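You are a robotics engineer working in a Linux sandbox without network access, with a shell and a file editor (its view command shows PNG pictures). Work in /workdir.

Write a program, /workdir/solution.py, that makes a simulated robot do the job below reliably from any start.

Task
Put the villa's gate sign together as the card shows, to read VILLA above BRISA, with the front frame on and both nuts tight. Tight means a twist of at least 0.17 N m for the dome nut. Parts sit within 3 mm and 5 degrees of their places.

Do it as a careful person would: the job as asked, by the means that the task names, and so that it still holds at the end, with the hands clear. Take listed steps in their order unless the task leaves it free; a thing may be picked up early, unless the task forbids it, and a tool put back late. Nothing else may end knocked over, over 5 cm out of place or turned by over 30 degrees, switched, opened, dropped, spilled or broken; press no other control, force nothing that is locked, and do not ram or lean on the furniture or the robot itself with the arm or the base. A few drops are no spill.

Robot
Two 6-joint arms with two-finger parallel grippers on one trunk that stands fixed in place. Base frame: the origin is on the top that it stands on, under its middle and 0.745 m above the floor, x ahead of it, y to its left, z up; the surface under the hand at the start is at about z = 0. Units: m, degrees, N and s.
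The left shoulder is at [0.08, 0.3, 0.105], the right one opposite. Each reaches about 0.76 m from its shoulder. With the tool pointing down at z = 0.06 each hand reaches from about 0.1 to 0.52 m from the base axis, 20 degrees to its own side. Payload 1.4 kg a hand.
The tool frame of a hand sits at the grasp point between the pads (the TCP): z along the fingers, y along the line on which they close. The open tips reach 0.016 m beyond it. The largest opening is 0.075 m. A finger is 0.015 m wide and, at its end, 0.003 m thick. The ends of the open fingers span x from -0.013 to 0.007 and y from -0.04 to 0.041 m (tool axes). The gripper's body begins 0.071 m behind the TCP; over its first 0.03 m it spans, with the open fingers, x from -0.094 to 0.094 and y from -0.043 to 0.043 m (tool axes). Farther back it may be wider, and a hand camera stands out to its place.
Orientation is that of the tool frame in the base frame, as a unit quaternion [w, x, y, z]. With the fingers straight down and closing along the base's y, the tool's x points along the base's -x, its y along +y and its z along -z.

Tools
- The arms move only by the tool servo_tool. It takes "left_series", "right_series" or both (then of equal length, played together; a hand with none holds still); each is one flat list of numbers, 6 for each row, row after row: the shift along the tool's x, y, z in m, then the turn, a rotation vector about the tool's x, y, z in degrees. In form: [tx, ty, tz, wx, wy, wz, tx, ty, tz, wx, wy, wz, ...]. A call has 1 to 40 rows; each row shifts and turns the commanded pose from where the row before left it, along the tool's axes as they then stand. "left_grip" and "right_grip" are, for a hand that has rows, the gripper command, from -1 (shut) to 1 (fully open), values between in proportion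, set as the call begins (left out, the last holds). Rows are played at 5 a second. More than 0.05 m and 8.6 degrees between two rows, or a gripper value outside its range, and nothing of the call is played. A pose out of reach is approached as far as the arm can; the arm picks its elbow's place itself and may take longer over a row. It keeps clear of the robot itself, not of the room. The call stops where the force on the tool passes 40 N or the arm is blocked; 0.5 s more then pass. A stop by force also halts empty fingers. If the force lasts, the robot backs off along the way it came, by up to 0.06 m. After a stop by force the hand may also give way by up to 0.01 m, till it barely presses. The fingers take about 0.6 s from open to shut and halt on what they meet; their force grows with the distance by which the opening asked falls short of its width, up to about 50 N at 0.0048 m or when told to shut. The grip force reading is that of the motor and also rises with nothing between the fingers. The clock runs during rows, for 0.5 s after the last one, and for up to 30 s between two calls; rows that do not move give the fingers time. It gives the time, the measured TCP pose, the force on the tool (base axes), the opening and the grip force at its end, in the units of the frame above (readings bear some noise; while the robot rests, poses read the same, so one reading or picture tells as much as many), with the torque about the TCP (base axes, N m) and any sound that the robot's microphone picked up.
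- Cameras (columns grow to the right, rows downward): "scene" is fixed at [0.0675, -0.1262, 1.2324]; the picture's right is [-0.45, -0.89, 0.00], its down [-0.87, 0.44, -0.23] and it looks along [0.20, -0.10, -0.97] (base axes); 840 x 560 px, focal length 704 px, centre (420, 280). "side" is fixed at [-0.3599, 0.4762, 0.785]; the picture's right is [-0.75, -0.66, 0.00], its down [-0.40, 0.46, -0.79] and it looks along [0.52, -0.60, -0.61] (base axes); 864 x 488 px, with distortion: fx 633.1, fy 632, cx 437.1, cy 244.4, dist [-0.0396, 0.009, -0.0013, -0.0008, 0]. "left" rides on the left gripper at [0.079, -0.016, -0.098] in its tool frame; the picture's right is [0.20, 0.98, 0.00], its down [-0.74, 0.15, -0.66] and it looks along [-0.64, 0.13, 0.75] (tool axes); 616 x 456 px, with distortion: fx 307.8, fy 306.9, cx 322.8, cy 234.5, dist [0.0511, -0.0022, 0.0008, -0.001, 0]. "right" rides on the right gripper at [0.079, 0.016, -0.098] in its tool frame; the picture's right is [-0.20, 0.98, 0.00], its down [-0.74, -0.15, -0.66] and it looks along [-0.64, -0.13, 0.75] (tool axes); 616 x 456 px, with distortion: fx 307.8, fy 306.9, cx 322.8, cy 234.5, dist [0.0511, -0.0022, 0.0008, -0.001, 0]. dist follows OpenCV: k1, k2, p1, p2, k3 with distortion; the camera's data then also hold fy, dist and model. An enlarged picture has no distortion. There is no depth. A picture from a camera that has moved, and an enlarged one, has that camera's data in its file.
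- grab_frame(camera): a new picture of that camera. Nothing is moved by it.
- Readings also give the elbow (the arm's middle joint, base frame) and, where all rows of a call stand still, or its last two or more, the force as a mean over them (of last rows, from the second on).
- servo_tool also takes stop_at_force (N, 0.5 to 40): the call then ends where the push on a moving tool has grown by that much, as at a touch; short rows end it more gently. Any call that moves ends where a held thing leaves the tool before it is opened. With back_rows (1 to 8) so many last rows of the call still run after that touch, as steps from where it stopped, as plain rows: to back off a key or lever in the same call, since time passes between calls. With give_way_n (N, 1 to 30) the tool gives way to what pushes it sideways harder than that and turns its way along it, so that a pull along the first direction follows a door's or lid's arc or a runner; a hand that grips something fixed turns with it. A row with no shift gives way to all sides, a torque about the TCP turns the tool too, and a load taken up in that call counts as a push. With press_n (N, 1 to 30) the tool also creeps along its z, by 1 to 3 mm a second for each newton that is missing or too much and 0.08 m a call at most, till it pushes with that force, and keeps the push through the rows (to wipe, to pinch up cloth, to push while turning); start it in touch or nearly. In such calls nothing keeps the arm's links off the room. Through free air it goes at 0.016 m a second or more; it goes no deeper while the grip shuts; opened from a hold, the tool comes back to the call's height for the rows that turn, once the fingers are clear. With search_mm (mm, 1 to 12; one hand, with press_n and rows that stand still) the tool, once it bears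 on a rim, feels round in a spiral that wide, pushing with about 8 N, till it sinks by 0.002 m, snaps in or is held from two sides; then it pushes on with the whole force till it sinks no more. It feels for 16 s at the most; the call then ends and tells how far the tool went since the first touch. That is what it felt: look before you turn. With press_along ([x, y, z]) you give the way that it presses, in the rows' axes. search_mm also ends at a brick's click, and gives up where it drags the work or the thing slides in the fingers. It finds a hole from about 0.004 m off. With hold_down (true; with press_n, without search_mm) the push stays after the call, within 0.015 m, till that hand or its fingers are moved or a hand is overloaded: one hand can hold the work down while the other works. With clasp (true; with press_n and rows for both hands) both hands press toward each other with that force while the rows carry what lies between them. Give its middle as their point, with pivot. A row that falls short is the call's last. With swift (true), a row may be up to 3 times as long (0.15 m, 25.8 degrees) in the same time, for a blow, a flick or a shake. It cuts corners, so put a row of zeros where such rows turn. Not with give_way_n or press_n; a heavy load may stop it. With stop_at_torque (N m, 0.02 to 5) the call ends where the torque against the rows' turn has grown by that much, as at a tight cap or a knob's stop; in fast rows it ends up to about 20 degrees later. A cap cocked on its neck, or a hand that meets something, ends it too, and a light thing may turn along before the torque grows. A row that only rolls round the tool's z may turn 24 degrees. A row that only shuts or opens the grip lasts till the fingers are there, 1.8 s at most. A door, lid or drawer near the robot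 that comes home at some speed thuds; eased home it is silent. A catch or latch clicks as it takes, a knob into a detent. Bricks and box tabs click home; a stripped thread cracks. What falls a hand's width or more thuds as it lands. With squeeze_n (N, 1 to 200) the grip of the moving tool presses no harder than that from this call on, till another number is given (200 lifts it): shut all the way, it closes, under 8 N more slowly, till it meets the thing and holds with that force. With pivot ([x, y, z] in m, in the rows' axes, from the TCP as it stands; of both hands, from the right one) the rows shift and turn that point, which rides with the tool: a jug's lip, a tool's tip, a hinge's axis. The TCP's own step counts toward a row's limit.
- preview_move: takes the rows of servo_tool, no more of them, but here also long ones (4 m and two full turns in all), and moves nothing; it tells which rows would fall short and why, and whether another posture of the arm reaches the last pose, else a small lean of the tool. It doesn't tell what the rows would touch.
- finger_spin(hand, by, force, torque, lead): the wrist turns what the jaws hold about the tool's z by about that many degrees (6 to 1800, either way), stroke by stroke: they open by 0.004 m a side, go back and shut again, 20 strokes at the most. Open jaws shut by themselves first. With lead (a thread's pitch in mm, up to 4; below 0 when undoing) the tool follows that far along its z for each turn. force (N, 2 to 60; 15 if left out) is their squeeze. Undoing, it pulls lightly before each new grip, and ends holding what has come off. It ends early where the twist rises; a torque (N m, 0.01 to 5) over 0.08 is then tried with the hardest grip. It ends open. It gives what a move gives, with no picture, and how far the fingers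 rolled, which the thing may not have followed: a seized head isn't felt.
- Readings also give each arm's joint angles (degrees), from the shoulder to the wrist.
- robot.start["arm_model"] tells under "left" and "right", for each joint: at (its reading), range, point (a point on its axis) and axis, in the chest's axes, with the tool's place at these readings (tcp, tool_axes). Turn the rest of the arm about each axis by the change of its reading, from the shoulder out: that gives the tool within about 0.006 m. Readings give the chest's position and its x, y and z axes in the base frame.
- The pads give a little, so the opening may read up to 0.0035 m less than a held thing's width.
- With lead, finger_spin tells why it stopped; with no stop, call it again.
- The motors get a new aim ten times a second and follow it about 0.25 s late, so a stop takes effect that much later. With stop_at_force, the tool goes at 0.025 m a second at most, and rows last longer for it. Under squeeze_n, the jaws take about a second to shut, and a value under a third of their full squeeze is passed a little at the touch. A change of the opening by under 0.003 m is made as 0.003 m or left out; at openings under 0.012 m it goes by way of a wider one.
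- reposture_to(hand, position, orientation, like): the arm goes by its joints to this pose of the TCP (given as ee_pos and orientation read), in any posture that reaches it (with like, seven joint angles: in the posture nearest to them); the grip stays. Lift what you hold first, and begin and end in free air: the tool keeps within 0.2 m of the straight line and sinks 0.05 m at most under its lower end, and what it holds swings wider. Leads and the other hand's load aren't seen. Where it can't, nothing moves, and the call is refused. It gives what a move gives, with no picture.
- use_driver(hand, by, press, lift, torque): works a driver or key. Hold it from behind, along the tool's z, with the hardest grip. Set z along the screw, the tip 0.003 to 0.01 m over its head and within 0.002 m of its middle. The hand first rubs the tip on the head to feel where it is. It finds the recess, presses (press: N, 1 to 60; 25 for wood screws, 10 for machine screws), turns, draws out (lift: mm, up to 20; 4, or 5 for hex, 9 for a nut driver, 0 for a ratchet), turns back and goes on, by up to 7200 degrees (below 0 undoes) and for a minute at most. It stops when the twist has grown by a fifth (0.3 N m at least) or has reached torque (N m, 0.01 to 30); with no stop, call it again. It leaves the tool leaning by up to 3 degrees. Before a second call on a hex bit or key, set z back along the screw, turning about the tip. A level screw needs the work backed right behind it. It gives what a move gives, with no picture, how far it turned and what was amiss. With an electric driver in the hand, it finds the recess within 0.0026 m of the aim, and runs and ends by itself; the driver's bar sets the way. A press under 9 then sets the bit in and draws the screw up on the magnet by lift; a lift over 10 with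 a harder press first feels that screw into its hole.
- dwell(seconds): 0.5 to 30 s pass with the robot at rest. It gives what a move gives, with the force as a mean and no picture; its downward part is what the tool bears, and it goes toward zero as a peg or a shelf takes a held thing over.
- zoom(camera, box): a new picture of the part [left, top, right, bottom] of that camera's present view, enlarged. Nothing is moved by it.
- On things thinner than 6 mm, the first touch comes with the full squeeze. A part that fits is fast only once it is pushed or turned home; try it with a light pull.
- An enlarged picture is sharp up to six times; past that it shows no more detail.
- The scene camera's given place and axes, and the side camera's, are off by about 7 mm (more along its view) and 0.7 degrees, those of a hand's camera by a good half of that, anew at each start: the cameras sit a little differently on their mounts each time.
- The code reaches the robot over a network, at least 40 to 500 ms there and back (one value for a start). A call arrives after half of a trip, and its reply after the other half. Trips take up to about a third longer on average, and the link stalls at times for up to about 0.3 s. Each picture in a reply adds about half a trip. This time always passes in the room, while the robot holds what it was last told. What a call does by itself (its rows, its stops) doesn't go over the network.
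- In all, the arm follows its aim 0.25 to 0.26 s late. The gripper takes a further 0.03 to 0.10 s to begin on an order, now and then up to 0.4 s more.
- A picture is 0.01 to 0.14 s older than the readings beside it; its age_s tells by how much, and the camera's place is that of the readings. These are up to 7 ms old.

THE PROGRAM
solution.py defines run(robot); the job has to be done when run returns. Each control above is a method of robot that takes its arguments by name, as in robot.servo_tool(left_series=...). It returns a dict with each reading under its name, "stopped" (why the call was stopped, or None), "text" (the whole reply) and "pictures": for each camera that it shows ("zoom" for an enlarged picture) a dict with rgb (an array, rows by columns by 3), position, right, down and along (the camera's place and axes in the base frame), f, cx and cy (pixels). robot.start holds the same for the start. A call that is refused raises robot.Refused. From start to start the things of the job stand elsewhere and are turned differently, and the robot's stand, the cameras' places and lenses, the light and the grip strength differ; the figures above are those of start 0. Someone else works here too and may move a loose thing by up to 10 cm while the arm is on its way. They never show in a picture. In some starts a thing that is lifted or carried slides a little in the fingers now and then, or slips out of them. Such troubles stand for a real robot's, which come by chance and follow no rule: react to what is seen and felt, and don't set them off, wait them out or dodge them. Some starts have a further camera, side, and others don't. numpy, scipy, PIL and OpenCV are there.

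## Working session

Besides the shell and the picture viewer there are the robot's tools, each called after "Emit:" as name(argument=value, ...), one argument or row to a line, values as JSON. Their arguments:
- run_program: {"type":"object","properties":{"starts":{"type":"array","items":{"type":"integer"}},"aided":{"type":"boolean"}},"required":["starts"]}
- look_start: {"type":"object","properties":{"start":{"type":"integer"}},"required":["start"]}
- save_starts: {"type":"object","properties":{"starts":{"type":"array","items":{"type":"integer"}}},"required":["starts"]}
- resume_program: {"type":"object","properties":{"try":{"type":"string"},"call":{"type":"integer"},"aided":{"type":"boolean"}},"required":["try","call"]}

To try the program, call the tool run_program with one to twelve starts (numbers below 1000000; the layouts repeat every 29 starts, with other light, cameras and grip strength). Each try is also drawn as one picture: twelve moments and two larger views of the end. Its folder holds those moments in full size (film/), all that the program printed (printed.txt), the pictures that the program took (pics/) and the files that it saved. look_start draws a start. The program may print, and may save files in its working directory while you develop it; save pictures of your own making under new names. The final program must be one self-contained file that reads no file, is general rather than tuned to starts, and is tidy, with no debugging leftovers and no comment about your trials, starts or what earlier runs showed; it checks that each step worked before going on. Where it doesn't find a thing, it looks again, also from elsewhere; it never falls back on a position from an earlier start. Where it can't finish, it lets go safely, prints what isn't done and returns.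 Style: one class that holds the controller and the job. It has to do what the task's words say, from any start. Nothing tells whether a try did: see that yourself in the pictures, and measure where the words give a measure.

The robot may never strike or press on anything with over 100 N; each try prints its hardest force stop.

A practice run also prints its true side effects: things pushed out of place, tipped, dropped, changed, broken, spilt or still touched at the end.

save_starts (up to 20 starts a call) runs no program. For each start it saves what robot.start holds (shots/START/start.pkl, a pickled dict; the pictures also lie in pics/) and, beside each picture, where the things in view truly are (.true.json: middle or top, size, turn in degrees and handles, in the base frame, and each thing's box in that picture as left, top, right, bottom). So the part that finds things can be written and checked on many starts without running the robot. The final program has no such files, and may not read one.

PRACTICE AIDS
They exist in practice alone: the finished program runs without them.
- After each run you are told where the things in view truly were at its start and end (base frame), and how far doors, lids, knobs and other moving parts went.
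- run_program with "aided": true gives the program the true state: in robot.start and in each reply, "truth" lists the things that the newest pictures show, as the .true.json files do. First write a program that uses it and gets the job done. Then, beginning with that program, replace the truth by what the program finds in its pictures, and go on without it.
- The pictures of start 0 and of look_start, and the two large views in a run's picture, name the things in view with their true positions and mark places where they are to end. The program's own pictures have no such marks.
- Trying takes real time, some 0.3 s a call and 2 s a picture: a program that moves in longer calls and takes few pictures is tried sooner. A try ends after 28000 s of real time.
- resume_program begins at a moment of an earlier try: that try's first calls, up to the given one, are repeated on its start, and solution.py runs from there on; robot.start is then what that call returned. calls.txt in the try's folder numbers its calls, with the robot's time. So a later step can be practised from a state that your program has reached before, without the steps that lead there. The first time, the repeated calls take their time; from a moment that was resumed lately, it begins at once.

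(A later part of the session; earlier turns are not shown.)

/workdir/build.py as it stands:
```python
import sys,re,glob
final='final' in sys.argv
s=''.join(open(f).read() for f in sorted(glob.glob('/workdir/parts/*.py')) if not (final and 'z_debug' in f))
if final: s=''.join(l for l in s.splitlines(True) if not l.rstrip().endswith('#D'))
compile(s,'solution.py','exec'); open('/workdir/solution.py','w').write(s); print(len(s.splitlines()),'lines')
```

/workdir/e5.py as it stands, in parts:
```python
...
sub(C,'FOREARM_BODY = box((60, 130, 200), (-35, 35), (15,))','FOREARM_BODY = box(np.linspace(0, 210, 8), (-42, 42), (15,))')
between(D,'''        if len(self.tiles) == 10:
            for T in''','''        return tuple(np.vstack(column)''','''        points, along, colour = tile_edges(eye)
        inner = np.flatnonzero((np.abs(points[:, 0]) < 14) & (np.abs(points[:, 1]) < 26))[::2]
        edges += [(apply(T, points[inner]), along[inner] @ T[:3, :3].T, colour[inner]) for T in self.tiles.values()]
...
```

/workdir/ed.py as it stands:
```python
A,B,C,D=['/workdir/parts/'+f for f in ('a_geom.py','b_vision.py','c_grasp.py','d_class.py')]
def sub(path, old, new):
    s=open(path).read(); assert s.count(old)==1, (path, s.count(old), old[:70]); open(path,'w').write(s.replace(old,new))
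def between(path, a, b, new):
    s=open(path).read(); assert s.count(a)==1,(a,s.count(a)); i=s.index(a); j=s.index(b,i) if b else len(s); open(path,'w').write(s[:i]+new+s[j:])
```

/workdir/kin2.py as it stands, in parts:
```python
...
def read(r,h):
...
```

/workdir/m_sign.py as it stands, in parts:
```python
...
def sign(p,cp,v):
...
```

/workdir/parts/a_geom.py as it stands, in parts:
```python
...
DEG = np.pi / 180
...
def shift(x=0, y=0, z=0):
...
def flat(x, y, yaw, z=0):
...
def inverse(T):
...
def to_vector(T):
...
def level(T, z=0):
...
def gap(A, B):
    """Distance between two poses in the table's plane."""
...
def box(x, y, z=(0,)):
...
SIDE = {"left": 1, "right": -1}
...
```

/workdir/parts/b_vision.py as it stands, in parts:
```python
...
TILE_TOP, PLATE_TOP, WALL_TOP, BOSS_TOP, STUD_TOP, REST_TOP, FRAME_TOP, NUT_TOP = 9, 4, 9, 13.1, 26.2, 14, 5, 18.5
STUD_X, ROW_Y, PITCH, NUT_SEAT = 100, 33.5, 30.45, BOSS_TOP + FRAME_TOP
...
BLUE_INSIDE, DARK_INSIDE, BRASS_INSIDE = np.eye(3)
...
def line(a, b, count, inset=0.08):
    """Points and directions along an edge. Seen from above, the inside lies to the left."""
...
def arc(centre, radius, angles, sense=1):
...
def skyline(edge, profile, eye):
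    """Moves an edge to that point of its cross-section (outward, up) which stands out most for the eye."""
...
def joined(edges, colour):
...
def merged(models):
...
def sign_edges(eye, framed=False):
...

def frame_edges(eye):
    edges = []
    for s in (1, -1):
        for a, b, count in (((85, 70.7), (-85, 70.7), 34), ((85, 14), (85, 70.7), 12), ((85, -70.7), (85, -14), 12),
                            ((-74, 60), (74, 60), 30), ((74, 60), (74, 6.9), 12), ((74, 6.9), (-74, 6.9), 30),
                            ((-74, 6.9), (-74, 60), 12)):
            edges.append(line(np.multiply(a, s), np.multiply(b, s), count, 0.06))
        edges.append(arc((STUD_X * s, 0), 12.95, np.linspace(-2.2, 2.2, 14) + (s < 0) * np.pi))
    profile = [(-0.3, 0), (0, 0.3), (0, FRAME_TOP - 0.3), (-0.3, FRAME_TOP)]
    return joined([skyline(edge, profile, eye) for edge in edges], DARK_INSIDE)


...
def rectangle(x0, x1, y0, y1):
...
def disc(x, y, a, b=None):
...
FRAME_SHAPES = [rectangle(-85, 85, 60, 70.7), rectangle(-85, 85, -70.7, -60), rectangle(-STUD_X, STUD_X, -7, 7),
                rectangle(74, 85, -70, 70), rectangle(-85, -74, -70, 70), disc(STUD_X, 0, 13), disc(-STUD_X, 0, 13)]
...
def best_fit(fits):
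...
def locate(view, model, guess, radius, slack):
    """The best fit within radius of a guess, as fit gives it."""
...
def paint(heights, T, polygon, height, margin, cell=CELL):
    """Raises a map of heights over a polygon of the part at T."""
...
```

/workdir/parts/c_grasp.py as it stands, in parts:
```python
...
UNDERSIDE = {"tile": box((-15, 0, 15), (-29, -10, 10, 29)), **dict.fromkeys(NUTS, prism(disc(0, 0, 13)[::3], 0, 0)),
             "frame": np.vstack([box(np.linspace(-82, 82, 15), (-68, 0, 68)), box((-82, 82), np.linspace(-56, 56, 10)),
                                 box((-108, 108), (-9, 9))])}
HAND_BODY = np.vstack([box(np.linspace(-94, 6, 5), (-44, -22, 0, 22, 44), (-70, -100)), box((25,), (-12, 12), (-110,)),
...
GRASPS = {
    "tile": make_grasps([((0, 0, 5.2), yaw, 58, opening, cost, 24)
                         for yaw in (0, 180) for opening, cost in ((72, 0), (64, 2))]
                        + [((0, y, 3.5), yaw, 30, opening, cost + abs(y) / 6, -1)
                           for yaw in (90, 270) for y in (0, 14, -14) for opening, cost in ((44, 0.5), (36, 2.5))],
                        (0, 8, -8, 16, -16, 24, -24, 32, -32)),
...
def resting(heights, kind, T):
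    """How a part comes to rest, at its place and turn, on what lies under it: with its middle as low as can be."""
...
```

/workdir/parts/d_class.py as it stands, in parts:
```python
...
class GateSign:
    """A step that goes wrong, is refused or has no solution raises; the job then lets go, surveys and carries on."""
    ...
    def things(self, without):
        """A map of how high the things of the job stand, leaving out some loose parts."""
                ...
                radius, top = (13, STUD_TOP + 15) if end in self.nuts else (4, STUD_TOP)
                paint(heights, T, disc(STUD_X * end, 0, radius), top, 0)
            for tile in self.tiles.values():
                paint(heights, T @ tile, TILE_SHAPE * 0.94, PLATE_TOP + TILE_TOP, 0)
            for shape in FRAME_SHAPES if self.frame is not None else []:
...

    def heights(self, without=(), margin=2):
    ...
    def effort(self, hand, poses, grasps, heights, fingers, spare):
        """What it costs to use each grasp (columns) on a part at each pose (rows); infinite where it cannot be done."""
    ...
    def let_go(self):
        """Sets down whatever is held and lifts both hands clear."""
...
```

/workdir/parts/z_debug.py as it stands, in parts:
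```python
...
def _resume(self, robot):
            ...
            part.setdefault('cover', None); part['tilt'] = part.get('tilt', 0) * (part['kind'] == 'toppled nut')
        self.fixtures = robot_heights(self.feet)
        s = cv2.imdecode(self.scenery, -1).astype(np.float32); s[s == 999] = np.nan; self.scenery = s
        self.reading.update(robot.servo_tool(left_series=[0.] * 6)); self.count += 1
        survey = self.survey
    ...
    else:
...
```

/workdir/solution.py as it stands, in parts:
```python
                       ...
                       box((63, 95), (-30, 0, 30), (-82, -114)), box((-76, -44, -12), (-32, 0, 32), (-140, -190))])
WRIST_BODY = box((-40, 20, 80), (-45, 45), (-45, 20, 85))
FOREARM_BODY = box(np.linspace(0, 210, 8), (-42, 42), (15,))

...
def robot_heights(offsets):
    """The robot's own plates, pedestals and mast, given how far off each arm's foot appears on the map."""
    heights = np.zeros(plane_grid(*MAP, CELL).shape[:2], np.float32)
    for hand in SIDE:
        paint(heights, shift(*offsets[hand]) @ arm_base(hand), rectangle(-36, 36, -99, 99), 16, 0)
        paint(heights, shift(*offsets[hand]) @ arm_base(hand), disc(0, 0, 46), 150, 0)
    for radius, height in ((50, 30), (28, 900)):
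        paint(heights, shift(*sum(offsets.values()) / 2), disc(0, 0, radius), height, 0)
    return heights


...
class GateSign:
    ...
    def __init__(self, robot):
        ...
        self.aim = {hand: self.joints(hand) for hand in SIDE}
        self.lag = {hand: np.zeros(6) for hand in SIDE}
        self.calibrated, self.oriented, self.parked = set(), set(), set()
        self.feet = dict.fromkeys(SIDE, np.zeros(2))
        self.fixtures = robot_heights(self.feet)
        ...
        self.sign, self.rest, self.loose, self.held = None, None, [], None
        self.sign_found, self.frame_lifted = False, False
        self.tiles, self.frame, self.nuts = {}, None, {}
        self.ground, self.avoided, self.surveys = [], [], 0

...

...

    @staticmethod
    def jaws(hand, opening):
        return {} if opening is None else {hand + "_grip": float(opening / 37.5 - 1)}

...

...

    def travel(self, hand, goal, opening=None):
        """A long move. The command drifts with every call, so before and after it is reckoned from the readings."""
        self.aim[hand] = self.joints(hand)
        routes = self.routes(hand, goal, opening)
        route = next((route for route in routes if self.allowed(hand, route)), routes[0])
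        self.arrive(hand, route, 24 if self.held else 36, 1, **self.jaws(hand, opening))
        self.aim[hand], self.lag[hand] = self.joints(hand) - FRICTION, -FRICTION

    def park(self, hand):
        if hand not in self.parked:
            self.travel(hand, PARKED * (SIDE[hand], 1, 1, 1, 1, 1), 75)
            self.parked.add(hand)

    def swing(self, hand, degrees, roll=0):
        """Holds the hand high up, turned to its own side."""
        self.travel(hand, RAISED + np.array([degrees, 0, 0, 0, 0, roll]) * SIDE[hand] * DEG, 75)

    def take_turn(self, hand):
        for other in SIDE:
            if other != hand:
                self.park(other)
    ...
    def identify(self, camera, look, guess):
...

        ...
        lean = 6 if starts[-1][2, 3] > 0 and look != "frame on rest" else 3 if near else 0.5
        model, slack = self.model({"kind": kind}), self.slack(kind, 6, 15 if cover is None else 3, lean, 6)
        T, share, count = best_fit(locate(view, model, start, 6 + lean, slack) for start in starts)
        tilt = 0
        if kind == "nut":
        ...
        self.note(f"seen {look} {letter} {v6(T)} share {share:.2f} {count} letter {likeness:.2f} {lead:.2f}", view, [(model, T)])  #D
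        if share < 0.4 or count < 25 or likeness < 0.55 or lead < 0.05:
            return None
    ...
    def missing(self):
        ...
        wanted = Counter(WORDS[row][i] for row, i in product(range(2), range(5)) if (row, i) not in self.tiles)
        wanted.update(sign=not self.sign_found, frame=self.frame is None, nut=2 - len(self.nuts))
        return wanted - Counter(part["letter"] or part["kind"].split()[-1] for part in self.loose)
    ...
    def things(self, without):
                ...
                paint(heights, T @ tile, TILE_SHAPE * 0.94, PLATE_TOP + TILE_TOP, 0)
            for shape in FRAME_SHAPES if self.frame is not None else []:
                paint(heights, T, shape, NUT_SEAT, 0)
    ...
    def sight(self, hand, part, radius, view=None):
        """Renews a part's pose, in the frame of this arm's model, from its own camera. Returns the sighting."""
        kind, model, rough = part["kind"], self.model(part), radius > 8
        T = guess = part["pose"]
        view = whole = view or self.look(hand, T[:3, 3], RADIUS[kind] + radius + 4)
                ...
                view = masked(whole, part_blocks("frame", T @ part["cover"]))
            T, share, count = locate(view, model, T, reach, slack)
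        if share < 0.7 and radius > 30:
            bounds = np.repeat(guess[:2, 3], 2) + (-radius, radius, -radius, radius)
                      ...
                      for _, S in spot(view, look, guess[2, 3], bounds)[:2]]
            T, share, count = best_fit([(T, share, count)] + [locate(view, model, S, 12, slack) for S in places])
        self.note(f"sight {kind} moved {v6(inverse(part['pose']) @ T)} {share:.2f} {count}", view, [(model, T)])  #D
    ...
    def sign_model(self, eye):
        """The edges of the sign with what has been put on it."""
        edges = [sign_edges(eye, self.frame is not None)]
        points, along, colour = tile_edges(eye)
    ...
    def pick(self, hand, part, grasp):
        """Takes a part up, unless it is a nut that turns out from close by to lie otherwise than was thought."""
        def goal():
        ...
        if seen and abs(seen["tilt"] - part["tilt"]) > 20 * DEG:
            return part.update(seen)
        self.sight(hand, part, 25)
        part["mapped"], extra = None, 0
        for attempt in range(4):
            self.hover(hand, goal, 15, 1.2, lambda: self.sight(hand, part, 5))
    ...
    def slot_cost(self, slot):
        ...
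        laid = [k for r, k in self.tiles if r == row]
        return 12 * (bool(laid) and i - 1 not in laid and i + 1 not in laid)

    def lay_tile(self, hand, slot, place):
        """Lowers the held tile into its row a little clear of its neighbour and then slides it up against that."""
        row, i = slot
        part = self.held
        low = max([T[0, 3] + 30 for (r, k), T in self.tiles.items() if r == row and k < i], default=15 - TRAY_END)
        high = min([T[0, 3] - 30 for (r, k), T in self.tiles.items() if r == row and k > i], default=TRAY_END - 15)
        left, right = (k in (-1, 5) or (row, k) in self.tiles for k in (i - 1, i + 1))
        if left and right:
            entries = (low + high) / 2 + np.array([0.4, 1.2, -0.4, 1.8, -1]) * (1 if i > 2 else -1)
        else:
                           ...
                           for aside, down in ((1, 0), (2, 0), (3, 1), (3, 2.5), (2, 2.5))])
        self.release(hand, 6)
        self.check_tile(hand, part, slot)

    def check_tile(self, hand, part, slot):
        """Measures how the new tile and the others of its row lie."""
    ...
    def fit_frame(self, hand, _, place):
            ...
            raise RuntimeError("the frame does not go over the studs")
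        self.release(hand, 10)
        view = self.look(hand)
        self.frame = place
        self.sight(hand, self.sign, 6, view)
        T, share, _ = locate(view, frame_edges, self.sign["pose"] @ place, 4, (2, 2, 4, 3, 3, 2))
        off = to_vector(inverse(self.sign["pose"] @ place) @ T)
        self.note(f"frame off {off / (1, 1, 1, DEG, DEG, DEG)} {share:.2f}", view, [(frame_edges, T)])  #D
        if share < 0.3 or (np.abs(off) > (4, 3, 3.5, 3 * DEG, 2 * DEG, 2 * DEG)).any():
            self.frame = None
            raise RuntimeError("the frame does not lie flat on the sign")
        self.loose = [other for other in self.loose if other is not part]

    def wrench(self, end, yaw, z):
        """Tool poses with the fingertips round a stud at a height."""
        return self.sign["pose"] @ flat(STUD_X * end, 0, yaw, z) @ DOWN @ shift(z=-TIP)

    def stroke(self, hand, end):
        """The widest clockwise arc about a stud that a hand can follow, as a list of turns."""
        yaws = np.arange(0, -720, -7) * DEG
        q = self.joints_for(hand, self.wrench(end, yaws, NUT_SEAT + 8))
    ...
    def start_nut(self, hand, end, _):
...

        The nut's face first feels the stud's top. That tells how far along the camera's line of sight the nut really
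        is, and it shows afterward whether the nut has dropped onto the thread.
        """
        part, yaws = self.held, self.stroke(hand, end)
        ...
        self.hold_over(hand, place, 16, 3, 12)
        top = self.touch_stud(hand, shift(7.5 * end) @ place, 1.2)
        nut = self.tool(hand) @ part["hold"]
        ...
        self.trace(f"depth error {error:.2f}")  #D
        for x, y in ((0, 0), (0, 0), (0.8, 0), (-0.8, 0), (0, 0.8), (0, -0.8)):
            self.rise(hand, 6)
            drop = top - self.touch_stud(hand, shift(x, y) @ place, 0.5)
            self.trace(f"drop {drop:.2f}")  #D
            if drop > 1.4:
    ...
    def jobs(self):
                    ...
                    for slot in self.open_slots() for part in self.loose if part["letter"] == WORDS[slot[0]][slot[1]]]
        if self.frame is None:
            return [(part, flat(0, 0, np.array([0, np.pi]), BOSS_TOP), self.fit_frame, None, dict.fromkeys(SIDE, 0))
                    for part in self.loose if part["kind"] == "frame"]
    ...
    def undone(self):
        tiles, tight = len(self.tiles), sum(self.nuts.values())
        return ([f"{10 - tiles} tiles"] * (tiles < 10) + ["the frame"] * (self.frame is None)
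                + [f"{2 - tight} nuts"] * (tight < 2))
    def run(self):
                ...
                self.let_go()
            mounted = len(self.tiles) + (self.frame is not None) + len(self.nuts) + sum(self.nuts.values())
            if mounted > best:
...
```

```bash
cd /workdir; export PYTHONPATH=.:$PYTHONPATH; mkdir -p keep/v8; cp parts/*.py keep/v8/; cat > /tmp/e.py <<'EOF'
from ed import *
# the mast
sub(C,'''WRIST_BODY = box((-40, 20, 80), (-45, 45), (-45, 20, 85))
FOREARM_BODY = box(np.linspace(0, 210, 8), (-42, 42), (15,))''','''WRIST_BODY = box((-40, 0, 40, 80), (-45, 0, 45), (-45, 20, 85))
FOREARM_BODY = box(np.linspace(0, 210, 8), (-42, 0, 42), (15,))''')
sub(C,'''    """The robot's own plates, pedestals and mast, given how far off each arm's foot appears on the map."""''',
'''    """The robot's own plates, pedestals and mast, given how far off each arm's foot appears on the map.

    A wall behind the mast keeps either arm from reaching round it.
    """''')
sub(C,'''    for radius, height in ((50, 30), (28, 900)):
        paint(heights, shift(*sum(offsets.values()) / 2), disc(0, 0, radius), height, 0)
''','''    for shape, height in ((disc(0, 0, 50), 30), (disc(0, 0, 28), 900), (rectangle(-300, 0, -16, 16), 900)):
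        paint(heights, shift(*sum(offsets.values()) / 2), shape, height, 0)
''')
between(D,'    def travel(self, hand, goal, opening=None):','    def park(','''    def travel(self, hand, goal, opening=None):
        """A long move. Where the robot allows no route, the arm first goes back along its last one.

        The command drifts with every call, so before and after a long move it is reckoned from the readings.
        """
        for trail in (self.trail[hand], None):
            self.aim[hand] = self.joints(hand)
            routes = self.routes(hand, goal, opening)
            route = next((route for route in routes if self.allowed(hand, route)), None)
            if route or trail is None:
                break
            back = trail[np.abs(trail - self.aim[hand]).max(1).argmin()::-1]
            self.trace(f"retrace {len(back)}")  #D
            self.play(hand, self.densify(hand, [self.aim[hand], *back], 24))
        route = route or routes[0]
        self.trail[hand] = np.vstack([self.aim[hand], self.densify(hand, [self.aim[hand], *route], 24)])
        self.arrive(hand, route, 24 if self.held else 36, 1, **self.jaws(hand, opening))
        self.aim[hand], self.lag[hand] = self.joints(hand) - FRICTION, -FRICTION

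''')
sub(D,'''        self.lag = {hand: np.zeros(6) for hand in SIDE}
''','''        self.lag = {hand: np.zeros(6) for hand in SIDE}
        self.trail = dict.fromkeys(SIDE)
''')
# the frame on the sign
sub(B,'''def frame_edges(eye):
    edges = []
    for s in (1, -1):
        for a, b, count in (((85, 70.7), (-85, 70.7), 34), ((85, 14), (85, 70.7), 12), ((85, -70.7), (85, -14), 12),
                            ((-74, 60), (74, 60), 30), ((74, 60), (74, 6.9), 12), ((74, 6.9), (-74, 6.9), 30),
                            ((-74, 6.9), (-74, 60), 12)):
            edges.append(line(np.multiply(a, s), np.multiply(b, s), count, 0.06))
        edges.append(arc((STUD_X * s, 0), 12.95, np.linspace(-2.2, 2.2, 14) + (s < 0) * np.pi))
    profile = [(-0.3, 0), (0, 0.3), (0, FRAME_TOP - 0.3), (-0.3, FRAME_TOP)]
    return joined([skyline(edge, profile, eye) for edge in edges], DARK_INSIDE)
''','''def frame_cuts(edges, colour, eye):
    """Edges of one half of the frame together with those of the other half."""
    profile = [(-0.3, 0), (0, 0.3), (0, FRAME_TOP - 0.3), (-0.3, FRAME_TOP)]
    return joined([skyline((points * s, along * s), profile, eye) for points, along in edges for s in (1, -1)], colour)


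def frame_edges(eye):
    sides = (((85, 70.7), (-85, 70.7), 34), ((85, 14), (85, 70.7), 12), ((85, -70.7), (85, -14), 12),
             ((-74, 60), (74, 60), 30), ((74, 60), (74, 6.9), 12), ((74, 6.9), (-74, 6.9), 30),
             ((-74, 6.9), (-74, 60), 12))
    edges = [line(*side, 0.06) for side in sides] + [arc((STUD_X, 0), 12.95, np.linspace(-2.2, 2.2, 14))]
    return frame_cuts(edges, DARK_INSIDE, eye)


def window_edges(eye):
    """The frame's windows as they show against the blue bands and the white faces of the tiles."""
    return merged([frame_cuts([line((-74, 60), (74, 60), 30), line((74, 6.9), (-74, 6.9), 30)], -BLUE_INSIDE, eye),
                   frame_cuts([line((74, 53), (74, 14), 14), line((-74, 14), (-74, 53), 14)], DARK_INSIDE, eye)])
''')
sub(D,'''    @staticmethod
    def slack(''','''    def find(self, view, part, guess, radius, slack):
        """Locates a part in a view. A frame that lies on the tiles shows best by its windows."""
        if part["kind"] == "frame" and self.frame_lifted:
            T, share, count = locate(view, window_edges, guess, radius, slack)
            if share > 0.72 and count > 90:
                return T, share, count
        return locate(view, self.model(part), guess, radius, slack)

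    @staticmethod
    def slack(''')
sub(D,'''        model, slack = self.model({"kind": kind}), self.slack(kind, 6, 15 if cover is None else 3, lean, 6)
        T, share, count = best_fit(locate(view, model, start, 6 + lean, slack) for start in starts)
''','''        slack = self.slack(kind, 6, 15 if cover is None else 3, lean, 6)
        T, share, count = best_fit(self.find(view, {"kind": kind}, start, 6 + lean, slack) for start in starts)
        model = self.model({"kind": kind})  #D
''')
sub(D,'if share < 0.4 or count < 25 or likeness < 0.55 or lead < 0.05:','if share < 0.4 or count < (60 if kind == "frame" else 25) or likeness < 0.55 or lead < 0.05:')
sub(D,'''        kind, model, rough = part["kind"], self.model(part), radius > 8
''','''        kind, rough = part["kind"], radius > 8
        model = self.model(part)  #D
''')
sub(D,'''            T, share, count = locate(view, model, T, reach, slack)
''','''            T, share, count = self.find(view, part, T, reach, slack)
''')
sub(D,'[locate(view, model, S, 12, slack) for S in places])','[self.find(view, part, S, 12, slack) for S in places])')
between(D,'''        self.release(hand, 10)
''','    def wrench(','''        self.release(hand, 10)
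        if not self.check_frame(hand, part, 6):
            raise RuntimeError("the frame does not lie flat on the sign")

    def check_frame(self, hand, part, radius):
        """Takes the frame as mounted if, and tells whether, it is seen flat on the tiles and centred on the studs."""
        view, seated, self.framed = self.look(hand), False, True
        with suppress(RuntimeError):
            self.sight(hand, self.sign, radius, view)
            place = self.sign["pose"] @ shift(z=BOSS_TOP)
            T, share, count = locate(view, window_edges, place, 4, (2, 2, 4, 3, 3, 2))
            off = np.abs(to_vector(inverse(place) @ T))
            self.note(f"frame off {v6(inverse(place) @ T)} {share:.2f} {count}", view, [(window_edges, T)])  #D
            seated = share > 0.62 and count > 60 and bool((off < (3, 2.2, 3, 2 * DEG, 1.5 * DEG, 1.5 * DEG)).all())
        self.framed = seated
        self.loose = [other for other in self.loose if other is not part or not seated]
        return seated

''')
sub(D,'''        """Takes a part up, unless it is a nut that turns out from close by to lie otherwise than was thought."""''',
'''        """Takes a part up, unless a close look shows a nut to lie otherwise than was thought, or the frame to be on."""''')
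sub(D,'''            return part.update(seen)
''','''            return part.update(seen)
        if part["kind"] == "frame" and gap(part["pose"], self.sign["pose"]) < 6 and self.check_frame(hand, part, 25):
            return
''')
sub(D,'''        self.sign_found, self.frame_lifted = False, False
        self.tiles, self.frame, self.nuts = {}, None, {}
''','''        self.sign_found, self.frame_lifted = False, False
        self.tiles, self.framed, self.nuts = {}, False, {}
''')
sub(D,'frame=self.frame is None,','frame=not self.framed,')
sub(D,'for shape in FRAME_SHAPES if self.frame is not None else []:','for shape in FRAME_SHAPES * self.framed:')
sub(D,'sign_edges(eye, self.frame is not None)','sign_edges(eye, self.framed)')
sub(D,'        if self.frame is None:\n','        if not self.framed:\n')
sub(D,'["the frame"] * (self.frame is None)','["the frame"] * (not self.framed)')
sub(D,'(self.frame is not None) + len','self.framed + len')
# last tile of a row
sub(D,'return 12 * (bool(laid)','return 30 * (bool(laid)')
between(D,'''        if left and right:
            entries =''','''        self.release(hand, 6)
''','''        outward = 1 if i > 2 else -1
        if left and right:
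            offsets = (0.8, 1.8, 2.8, 0, -1) if i in (0, 4) else (0, 0.8, -0.8, 1.6, -1.6)
            entries = (low + high) / 2 + np.multiply(offsets, outward)
        else:
            entries = low + np.array([3, 5, 7]) if left else high - np.array([3, 5, 7])
        place = self.slot_pose(slot, entries[0])
        self.note(f"slot {slot} low {low:.2f} high {high:.2f}")  #D
        self.carry(hand, place)
        self.hold_over(hand, place, 24, 3)
        for entry in entries:
            place = self.slot_pose(slot, entry)
            self.hold_over(hand, place, 12, 0.6 if left and right else 0.8)
            target = self.tool_for(shift(z=max(WALL_TOP - PLATE_TOP - self.tips_over_load(), 0)) @ place)
            if 1.8 <= self.sink(hand, target) < 5.8 and left and right:
                self.slide(hand, -9 * outward, (0, 0, 0, 0, 0))
                self.trace(f"wedged to {self.height_over(hand, target):.2f}")  #D
            if self.height_over(hand, target) < 1.8:
                break
        else:
            raise RuntimeError("the tile does not go down into its row")
        self.slide(hand, 0 if left == right else low - entry - 6 if left else high - entry + 6, (0, 0, 1, 2.5, 2.5))
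''')
sub(D,'''    def check_tile(self, hand, part, slot):''','''    def slide(self, hand, push, depths):
        """Pushes the held tile along its row and eases off again, with the command at a few depths on the way."""
        self.nudge(hand, *[self.sign["pose"][:3, :3] @ (push * share / 3, 0, -depth)
                           for share, depth in zip((1, 2, 3, 3, 2), depths)])

    def check_tile(self, hand, part, slot):''')
sub(D,'''        """Lowers the held tile into its row a little clear of its neighbour and then slides it up against that."""''',
'''        """Lowers the held tile into its row a little clear of its neighbour and then slides it up against that.

        A row's last tile that stays up on the end wall is pushed inward until the others have made room.
        """''')
# nut
sub(D,'''        top = self.touch_stud(hand, shift(7.5 * end) @ place, 1.2)''','''        top = self.touch_stud(hand, shift(-7.5 * np.sin(yaws[0]), 7.5 * np.cos(yaws[0])) @ place, 1.2)''')
sub(D,'''        for x, y in ((0, 0), (0, 0), (0.8, 0), (-0.8, 0), (0, 0.8), (0, -0.8)):
            self.rise(hand, 6)
            drop = top - self.touch_stud(hand, shift(x, y) @ place, 0.5)
''','''        for k, radius in enumerate([0, 0] + [1] * 3 + [2] * 5):
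            self.rise(hand, 6)
            drop = top - self.touch_stud(hand, shift(radius * np.cos(2.4 * k), radius * np.sin(2.4 * k)) @ place, 0.5)
''')
sub(D,'''        The nut's face first feels the stud's top. That tells how far along the camera's line of sight the nut really
        is, and it shows afterward whether the nut has dropped onto the thread.
''','''        The nut's face first feels the stud's top, beside a finger so that it cannot swivel. That tells how far along
        the camera's line of sight the nut really is, and it shows afterward whether it has dropped onto the thread.
''')
EOF
python3 /tmp/e.py && python3 - <<'EOF'
import re
p='/workdir/parts/z_debug.py'; s=open(p).read()
s=s.replace("        self.fixtures = robot_heights(self.feet)\n","        self.fixtures = robot_heights(self.feet)\n        if 'frame' in self.__dict__: self.framed = self.__dict__.pop('frame') is not None\n")
open(p,'w').write(s)
EOF
python3 build.py; awk 'length>120 && !/#D/' parts/[a-d]*.py; python3 - <<'EOF'
import sys,importlib.util,numpy as np
sys.path.insert(0,'/workdir')
import solution as S
src=''.join(open(f'/workdir/keep/v8/{f}').read() for f in ('a_geom.py','b_vision.py')); O={}; exec(src,O)
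e=np.array([30.,-80,200]); a,b=S.frame_edges(e),O['frame_edges'](e)
A,B=np.hstack(a),np.hstack(b); print(A.shape,B.shape,np.abs(A[:,None]-B[None]).max(-1).min(1).max())
EOF
```

```text
1889 lines
(312, 9) (312, 9) 1.4210854715202004e-14
```

```bash
cd /workdir; grep SETBACK runs/048_start11795/trace.txt | head -5 | cut -c1-150; grep SETBACK runs/048_start11759/trace.txt | head -3| cut -c1-150;  cat ex.sh; cat exp/x15.py | head -50; sed -n '352,357p' runs/048_start11795/calls.txt
```

```text
354 653s SETBACK the frame does not lie flat on the sign
450 780s SETBACK no part is within reach
545 947s SETBACK not found: frame
644 1114s SETBACK not found: frame
746 1282s SETBACK not found: frame
97 162s SETBACK the right arm was stopped: right hand out of reach, approached as far as the arm can
124 181s SETBACK the right arm was stopped: right hand out of reach, approached as far as the arm can
131 183s SETBACK the right arm was stopped: right hand out of reach, approached as far as the arm can
#!/bin/sh
cd /workdir && python3 build.py && cat exp/$1.py >> solution.py

def run(robot):
    g = GateSign(robot)
    drops = [(-120, -80, 70), (25, 12, 12), (60, -30, -35), (5, 4, 3), (0, 70, 90)]
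    fit_frame = g.fit_frame
    def drop(hand, _, place):
        if not drops: return fit_frame(hand, _, place)
        x, y, a = drops.pop(0)
        print('drop', x, y, a)
        T = max((shift(x, y) @ place @ turn(2, s * a * DEG) for s in (1, -1)), key=lambda T: leeway(g.joints_for(hand, g.above(g.tool_for(T), 45))))
        g.travel(hand, g.posture(hand, g.above(g.tool_for(T), 45)))
        g.grip(hand, 30); g.held = None
        raise RuntimeError('dropped')
    g.fit_frame = drop
    surveyed, n = True, 0
    while g.frame is None and n < 26:
        n += 1
        try:
            (g.advance if surveyed else g.survey)(); surveyed = True
        except RuntimeError as e:
            print('Setback', e); g.note(f'SETBACK {e}'); surveyed = False; g.let_go()
    print('frame', g.frame is not None)
352 650.2 s servo_tool
353 653.0 s servo_tool
354 653.4 s zoom
355 654.0 s preview_move
356 659.8 s servo_tool
357 665.6 s servo_tool
```

```bash
cd /workdir; cat > exp/x19.py <<'EOF'

def run(robot):
    g = GateSign(robot); del g.survey
    g.frame_lifted = True
    drops = [(0, 0, 0), (4, 0, 0), (0, 3, 1.8), (-2, -5, 0), (9, 6, 3)]
    fit_frame, check = g.fit_frame, g.check_frame
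    def check_frame(hand, part, radius):
        ok = check(hand, part, radius); print('check', radius, ok)
        if ok and drops:
            g.framed = False; g.loose.append(part); return False
        return ok
    def drop(hand, _, place):
        if not drops: return fit_frame(hand, _, place)
        x, y, a = drops.pop(0)
        print('drop', x, y, a)
        g.carry(hand, place)
        g.hold_over(hand, flat(x, y, a * DEG) @ place, 17, 1, STUD_X)
        part = g.held; g.release(hand, 10)
        print(' direct check', check(hand, part, 6)); g.framed = False
        raise RuntimeError('dropped')
    g.fit_frame, g.check_frame = drop, check_frame
    surveyed, n = False, 0
    while g.undone() and n < 30:
        n += 1
        try:
            (g.advance if surveyed else g.survey)(); surveyed = True
        except RuntimeError as e:
            print('Setback', e); g.note(f'SETBACK {e}'); surveyed = False; g.let_go()
    print('undone', g.undone())
EOF
./ex.sh x19; echo "/workdir/runs/048_start11795 324" > resume.txt
```

```text
1889 lines
```

Emit:
resume_program(
  try="048_start11795",
  call=354,
)

```text
start 11795: the program ran to its end; ended at 764 s after 99 calls; force stops 0; side effects: none; picture: runs/049_start11795/film.png
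truly, at the start (base frame, m): letter tile middle [0.321, -0.043, 0.005], turned 17.0 degrees; letter tile middle [0.26, 0.497, 0.005], turned -89.0 degrees; letter tile middle [0.23, -0.202, 0.005], turned -32.0 degrees; letter tile middle [0.126, 0.223, 0.005], turned -173.0 degrees; letter tile middle [0.51, 0.032, 0.005], turned 176.0 degrees; letter tile middle [0.445, 0.4, 0.005], turned 97.0 degrees; letter tile middle [0.175, 0.016, 0.005], turned 51.0 degrees; letter tile middle [0.41, -0.149, 0.005], turned -2.0 degrees; letter tile middle [0.388, 0.49, 0.005], turned -32.0 degrees; letter tile middle [0.105, 0.489, 0.005], turned 6.0 degrees; front frame middle [0.54, -0.148, 0.017], turned -81.0 degrees; dome nut middle [0.47, 0.254, 0.009], turned 89.0 degrees; dome nut middle [0.326, 0.331, 0.009], turned -124.0 degrees; clay flower pot middle [0.405, -0.37, 0.038], turned -90.0 degrees; sign back middle [0.334, 0.15, 0.013], turned -90.0 degrees; sign card middle [0.609, 0.31, 0.133], turned -93.0 degrees
truly, at the end (base frame, m): letter tile middle [0.354, 0.211, 0.009], turned -90.0 degrees; letter tile middle [0.353, 0.181, 0.009], turned -90.0 degrees; letter tile middle [0.354, 0.151, 0.009], turned -90.0 degrees; letter tile middle [0.353, 0.121, 0.009], turned -90.0 degrees; letter tile middle [0.353, 0.089, 0.009], turned -90.0 degrees; letter tile middle [0.286, 0.21, 0.009], turned -90.0 degrees; letter tile middle [0.286, 0.179, 0.009], turned -90.0 degrees; letter tile middle [0.286, 0.149, 0.009], turned -90.0 degrees; letter tile middle [0.286, 0.119, 0.009], turned -90.0 degrees; letter tile middle [0.286, 0.089, 0.009], turned -90.0 degrees; front frame middle [0.32, 0.15, 0.016], turned -90.0 degrees; dome nut middle [0.47,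 0.254, 0.009], turned 89.0 degrees; dome nut middle [0.326, 0.331, 0.009], turned -124.0 degrees
Setback no part is within reach
Setback no part is within reach
Setback no part is within reach
Setback no part is within reach
Setback no part is within reach
Setback no part is within reach
Setback no part is within reach
Setback no part is within reach
Setback no part is within reach
Setback no part is within reach
Setback no part is within reach
Setback no part is within reach
Setback no part is within reach
Setback no part is within reach
Setback no part is within reach
undone ['the frame', '2 nuts']
```

```bash
cd /workdir; head -14 runs/049_start11795/trace.txt | cut -c1-170; ls runs/049_start11795/state* | head -3; cat > /tmp/p.py <<'EOF'
from t14 import *
import glob
n=int(sorted(glob.glob('runs/049_start11795/state*'))[0][-8:-4])
g=load('049_start11795',n)
part=[p for p in g.loose if p['kind']=='frame'][0]
H=g.heights([part]); G=GRASPS['frame']
print(v6(part['pose']), v6(inverse(g.sign['mapped'])@part['pose']))
for cr in (0,1):
  H=g.heights([part],0 if cr else 2); H-=np.minimum(.3*H,4*cr)
  for hand in SIDE: print(hand,g.effort(hand,part['pose'][None],G,H,'points',4)[0].reshape(6,-1))
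EOF
export PYTHONPATH=.:$PYTHONPATH; python3 /tmp/p.py
```

```text
325 655s routes left [142.  15.  72.  82.  90.   0.] worst 0
327 657s lag [-0.18  0.31 -0.23  0.24 -0.1   0.2 ] was [-0.16  0.25  0.38 -0.31 -0.2  -0.24]
328 657s spots sign [(0.82, 310, 155), (0.42, 10, 370), (0.42, 40, 10), (0.41, 95, -275)]
329 657s [211] seen sign None [308.6  155.29  -0.32   0.15   0.62 -90.26] share 0.38 176 letter 1.00 1.00
330 657s [212] seen sign None [308.65 155.28  -0.57   0.12   0.57 -90.27] share 0.38 173 letter 1.00 1.00
331 657s [213] seen sign None [  8.96 368.09  -8.98   0.27   0.17 -53.66] share 0.07 32 letter 1.00 1.00
332 657s [214] seen sign None [48.6   4.24 -5.95  0.18 -0.41 18.13] share 0.07 30 letter 1.00 1.00
333 657s [215] seen sign None [  99.48 -275.89   -2.96   -0.23   -0.4    36.13] share 0.08 36 letter 1.00 1.00
334 657s [216] seen sign None [ 210.98 -219.92    4.28    0.57   -0.21   17.5 ] share 0.08 38 letter 1.00 1.00
334 657s spots sign with tiles [(0.41, 310, 155), (0.41, 110, -295), (0.36, 30, 130), (0.33, 10, -120)]
335 657s [217] seen sign with tiles None [308.61 155.28  -0.38   0.22   0.65 -90.24] share 0.39 178 letter 1.00 1.00
336 657s [218] seen sign with tiles None [308.69 155.27  -0.71   0.17   0.54 -90.26] share 0.38 172 letter 1.00 1.00
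337 657s [219] seen sign with tiles None [ 115.94 -301.71    1.32   -0.29   -0.32   42.17] share 0.06 29 letter 1.00 1.00
338 657s [220] seen sign with tiles None [  29.42  130.66   -4.01    0.01    0.   -104.81] share 0.03 13 letter 1.00 1.00
runs/049_start11795/state0349.pkl
runs/049_start11795/state0358.pkl
runs/049_start11795/state0363.pkl
[311.21 154.75   4.    -0.    -0.   -90.66] [ 0.62  2.61  4.    0.    0.   -0.29]
left [[inf inf inf inf inf inf inf]
 [inf inf inf inf inf inf inf]
 [inf inf inf inf inf inf inf]
 [inf inf inf inf inf inf inf]
 [inf inf inf inf inf inf inf]
 [inf inf inf inf inf inf inf]]
right [[inf inf inf inf inf inf inf]
 [inf inf inf inf inf inf inf]
 [inf inf inf inf inf inf inf]
 [inf inf inf inf inf inf inf]
 [inf inf inf inf inf inf inf]
 [inf inf inf inf inf inf inf]]
left [[inf inf inf inf inf inf inf]
 [inf inf inf inf inf inf inf]
 [inf inf inf inf inf inf inf]
 [inf inf inf inf inf inf inf]
 [inf inf inf inf inf inf inf]
 [inf inf inf inf inf inf inf]]
right [[inf inf inf inf inf inf inf]
 [inf inf inf inf inf inf inf]
 [inf inf inf inf inf inf inf]
 [inf inf inf inf inf inf inf]
 [inf inf inf inf inf inf inf]
 [inf inf inf inf inf inf inf]]
```

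```bash
cd /workdir; export PYTHONPATH=.:$PYTHONPATH; cat > /tmp/e.py <<'EOF'
from ed import *
sub(C,'''box((-108, 108), (-9, 9))])}''','''box((-108, 108), (-9, 9)), box((-107, -93, 93, 107), (0,))])}''')
sub(D,'''                paint(heights, T, disc(STUD_X * end, 0, radius), top, 0)
''','''                paint(heights, T, disc(STUD_X * end, 0, radius), top, 0)
                paint(heights, T, disc(STUD_X * end, 0, 9), BOSS_TOP, 0)
''')
EOF
python3 /tmp/e.py; sed -i 's/g.frame_lifted = True/g.frame_lifted = True; g.parked = set()/' exp/x19.py; ./ex.sh x19; cat > /tmp/p.py <<'EOF'
from t14 import *
g=load('049_start11795',349)
H=g.things(g.loose); s=g.sign['mapped']
for x,y,a in ((0,0,0),(.6,2.6,0),(2,0,0),(-2,1,.5),(3,0,0),(4,0,0),(0,4,0),(0,3,1.8),(6,6,0),(9,6,3)):
    print(x,y,a,v6(inverse(s)@resting(H,'frame',s@flat(x,y,a*DEG))))
EOF
python3 /tmp/p.py
```

```text
1890 lines
0 0 0 [ 0.   0.  13.1  0.   0.   0. ]
0.6 2.6 0 [ 0.6   2.6  13.1  -7.62  0.    0.  ]
2 0 0 [ 2.   -0.   13.1  -7.62  0.    0.  ]
-2 1 0.5 [-2.   1.  26.2  0.   0.   0.5]
3 0 0 [ 3.   0.  26.2  0.   0.   0. ]
4 0 0 [ 4.   0.  26.2  0.   0.   0. ]
0 4 0 [ 0.    4.   13.1  -7.62  0.    0.  ]
0 3 1.8 [-0.    3.   13.1  -7.62 -0.12  1.8 ]
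6 6 0 [ 6.    6.   18.44 -9.86  3.28  0.28]
9 6 3 [ 9.    6.   17.67 -0.12  4.56  3.  ]
```

```bash
cd /workdir; export PYTHONPATH=.:$PYTHONPATH; cat > /tmp/e.py <<'EOF'
from ed import *
sub(C,'''box((-108, 108), (-9, 9)), box((-107, -93, 93, 107), (0,))])}''','''box((-108, 108), (-9, 9))])}''')
sub(D,'''                paint(heights, T, disc(STUD_X * end, 0, 9), BOSS_TOP, 0)
''','')
sub(D,'''            for shape in FRAME_SHAPES * self.framed:''','''            if len(self.tiles) == 10:
                paint(heights, T, rectangle(-80, 80, -66, 66), PLATE_TOP + TILE_TOP, 0)
            for shape in FRAME_SHAPES * self.framed:''')
sub(C,'''box(np.linspace(-82, 82, 15), (-68, 0, 68)), box((-82, 82), np.linspace(-56, 56, 10)),''','''box(np.linspace(-82, 82, 15), (-68, -62, 0, 62, 68)), box((-108, 108), (-9, 9)),''')
sub(C,'''                                 box((-108, 108), (-9, 9))])}''','''                                 box((-82, -76, 76, 82), np.linspace(-56, 56, 10))])}''')
EOF
python3 /tmp/e.py; ./ex.sh x19; python3 /tmp/p.py; cat > /tmp/p2.py <<'EOF'
from t14 import *
g=load('049_start11795',349)
part=[p for p in g.loose if p['kind']=='frame'][0]; G=GRASPS['frame']; part['pose']=level(part['pose'],13)
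H=g.heights([part])
for hand in SIDE: print(hand,g.effort(hand,part['pose'][None],G,H,'points',4)[0].reshape(6,-1), g.effort(hand,g.sign['mapped']@flat(0, 0, np.array([0, np.pi]), BOSS_TOP),G,H,'closed',4).min(0).reshape(6,-1),sep='\n')
EOF
python3 /tmp/p2.py
```

```text
1891 lines
0 0 0 [ 0.  0. 13.  0.  0.  0.]
0.6 2.6 0 [ 0.6  2.6 13.   0.   0.   0. ]
2 0 0 [ 2. -0. 13.  0.  0.  0.]
-2 1 0.5 [-2.   1.  13.   0.   0.   0.5]
3 0 0 [ 3.  0. 13.  0.  0.  0.]
4 0 0 [ 4.  0. 13.  0.  0.  0.]
0 4 0 [ 0.  4. 13.  0.  0.  0.]
0 3 1.8 [-0.   3.  13.   0.   0.   1.8]
6 6 0 [ 6.    6.   17.73 -7.54  3.85  0.25]
9 6 3 [ 9.  6. 13.  0.  0.  3.]
left
[[0.55 0.46 0.7  0.4  1.03 0.37 2.06]
 [0.67 0.54 0.95 0.46 1.74 0.41  inf]
 [0.51 0.43 0.64 0.39 0.88 0.35 1.47]
 [2.08  inf 1.16  inf 0.81  inf 0.63]
 [1.24 2.35 0.89  inf 0.7   inf 0.58]
 [ inf  inf 2.63  inf 5.08  inf 7.77]]
[[0.54 0.46 0.7  0.4  0.83 0.36 0.64]
 [0.67 0.54 0.93 0.46 1.69 0.41 8.45]
 [0.51 0.43 0.64 0.39 0.71 0.35 0.59]
 [0.54 0.46 0.7  0.4  0.83 0.36 0.64]
 [0.51 0.43 0.64 0.39 0.71 0.35 0.59]
 [0.67 0.54 0.93 0.46 1.69 0.41 8.45]]
right
[[ inf  inf  inf  inf  inf  inf  inf]
 [ inf  inf  inf  inf  inf  inf  inf]
 [ inf  inf  inf  inf  inf  inf  inf]
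 [ inf  inf  inf  inf  inf 0.78  inf]
 [ inf  inf  inf  inf  inf  inf  inf]
 [ inf  inf  inf 0.88  inf 0.52  inf]]
[[ inf  inf  inf  inf  inf 0.77  inf]
 [ inf  inf  inf 0.87  inf 0.51  inf]
 [ inf  inf  inf  inf  inf  inf  inf]
 [ inf  inf  inf  inf  inf 0.77  inf]
 [ inf  inf  inf  inf  inf  inf  inf]
 [ inf  inf  inf 0.87  inf 0.51  inf]]
```

Emit:
resume_program(
  try="048_start11795",
  call=354,
)

```text
start 11795: the program crashed; ended at 1576 s after 548 calls; force stops 0; side effects: sign frame is still touched; picture: runs/050_start11795/film.png
truly, at the start (base frame, m): letter tile middle [0.321, -0.043, 0.005], turned 17.0 degrees; letter tile middle [0.26, 0.497, 0.005], turned -89.0 degrees; letter tile middle [0.23, -0.202, 0.005], turned -32.0 degrees; letter tile middle [0.126, 0.223, 0.005], turned -173.0 degrees; letter tile middle [0.51, 0.032, 0.005], turned 176.0 degrees; letter tile middle [0.445, 0.4, 0.005], turned 97.0 degrees; letter tile middle [0.175, 0.016, 0.005], turned 51.0 degrees; letter tile middle [0.41, -0.149, 0.005], turned -2.0 degrees; letter tile middle [0.388, 0.49, 0.005], turned -32.0 degrees; letter tile middle [0.105, 0.489, 0.005], turned 6.0 degrees; front frame middle [0.54, -0.148, 0.017], turned -81.0 degrees; dome nut middle [0.47, 0.254, 0.009], turned 89.0 degrees; dome nut middle [0.326, 0.331, 0.009], turned -124.0 degrees; clay flower pot middle [0.405, -0.37, 0.038], turned -90.0 degrees; sign back middle [0.334, 0.15, 0.013], turned -90.0 degrees; sign card middle [0.609, 0.31, 0.133], turned -93.0 degrees
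truly, at the end (base frame, m): letter tile middle [0.354, 0.211, 0.009], turned -90.0 degrees; letter tile middle [0.353, 0.181, 0.009], turned -90.0 degrees; letter tile middle [0.353, 0.151, 0.009], turned -90.0 degrees; letter tile middle [0.353, 0.121, 0.009], turned -90.0 degrees; letter tile middle [0.353, 0.089, 0.009], turned -90.0 degrees; letter tile middle [0.287, 0.21, 0.009], turned -90.0 degrees; letter tile middle [0.287, 0.179, 0.009], turned -90.0 degrees; letter tile middle [0.287, 0.149, 0.009], turned -90.0 degrees; letter tile middle [0.287, 0.119, 0.009], turned -90.0 degrees; letter tile middle [0.287, 0.089, 0.009], turned -90.0 degrees; front frame middle [0.31, 0.162, 0.068], turned -91.0 degrees; dome nut middle [0.47, 0.254, 0.009], turned 89.0 degrees; dome nut middle [0.326, 0.331, 0.009], turned -124.0 degrees; sign back middle [0.334, 0.15, 0.013], turned -90.0 degrees; sign card middle [0.609, 0.31, 0.133], turned -93.0 degrees; frame rest middle [0.54, -0.148, 0.007], turned -81.0 degrees
check 25 True
drop 0 0 0
 direct check True
Setback dropped
check 25 True
drop 4 0 0
 direct check False
Setback dropped
Setback not found: frame
Setback not found: frame
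Setback the frame has slid in the fingers
drop 0 3 1.8
 direct check True
Setback dropped
Setback not found: frame
check 25 False
drop -2 -5 0
 direct check True
Setback dropped
check 25 False
Setback the frame has slid in the fingers
Traceback (most recent call last):
  File "solution.py", line 1917, in run
    (g.advance if surveyed else g.survey)(); surveyed = True
    ~~~~~~~~~~~~~~~~~~~~~~~~~~~~~~~~~~~~~^^
  File "solution.py", line 1772, in advance
    self.pick(hand, part, grasp)
    ~~~~~~~~~^^^^^^^^^^^^^^^^^^^
  File "solution.py", line 1366, in pick
    self.check_hold(hand, self.look(hand, (self.tool(hand) @ part["hold"])[:3, 3], RADIUS[part["kind"]] + 8), 5)
    ~~~~~~~~~~~~~~~^^^^^^^^^^^^^^^^^^^^^^^^^^^^^^^^^^^^^^^^^^^^^^^^^^^^^^^^^^^^^^^^^^^^^^^^^^^^^^^^^^^^^^^^^^^^^
  File "solution.py", line 1402, in check_hold
    raise RuntimeError(f"the {kind} has slid in the fingers")
RuntimeError: the frame has slid in the fingers

During handling of the above exception, another exception occurred:

Traceback (most recent call last):
  File "solution.py", line 1919, in run
    print('Setback', e); g.note(f'SETBACK {e}'); surveyed = False; g.let_go()
                                                                   ~~~~~~~~^^
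  File "solution.py", line 1787, in let_go
    self.put_aside(self.held["hand"])
    ~~~~~~~~~~~~~~^^^^^^^^^^^^^^^^^^^
  File "solution.py", line 1431, in put_aside
    heights = self.heights([part])
  File "solution.py", line 1190, in heights
    return np.maximum(cv2.dilate(np.maximum(self.things(without), self.fixtures), kernel), self.surroundings())
                                            ~~~~~~~~~~~^^^^^^^^^
  File "solution.py", line 1184, in things
    for shape in FRAME_SHAPES * self.framed:
                 ~~~~~~~~~~~~~^~~~~~~~~~~~~
TypeError: can't multiply sequence by non-int of type 'numpy.bool'
```

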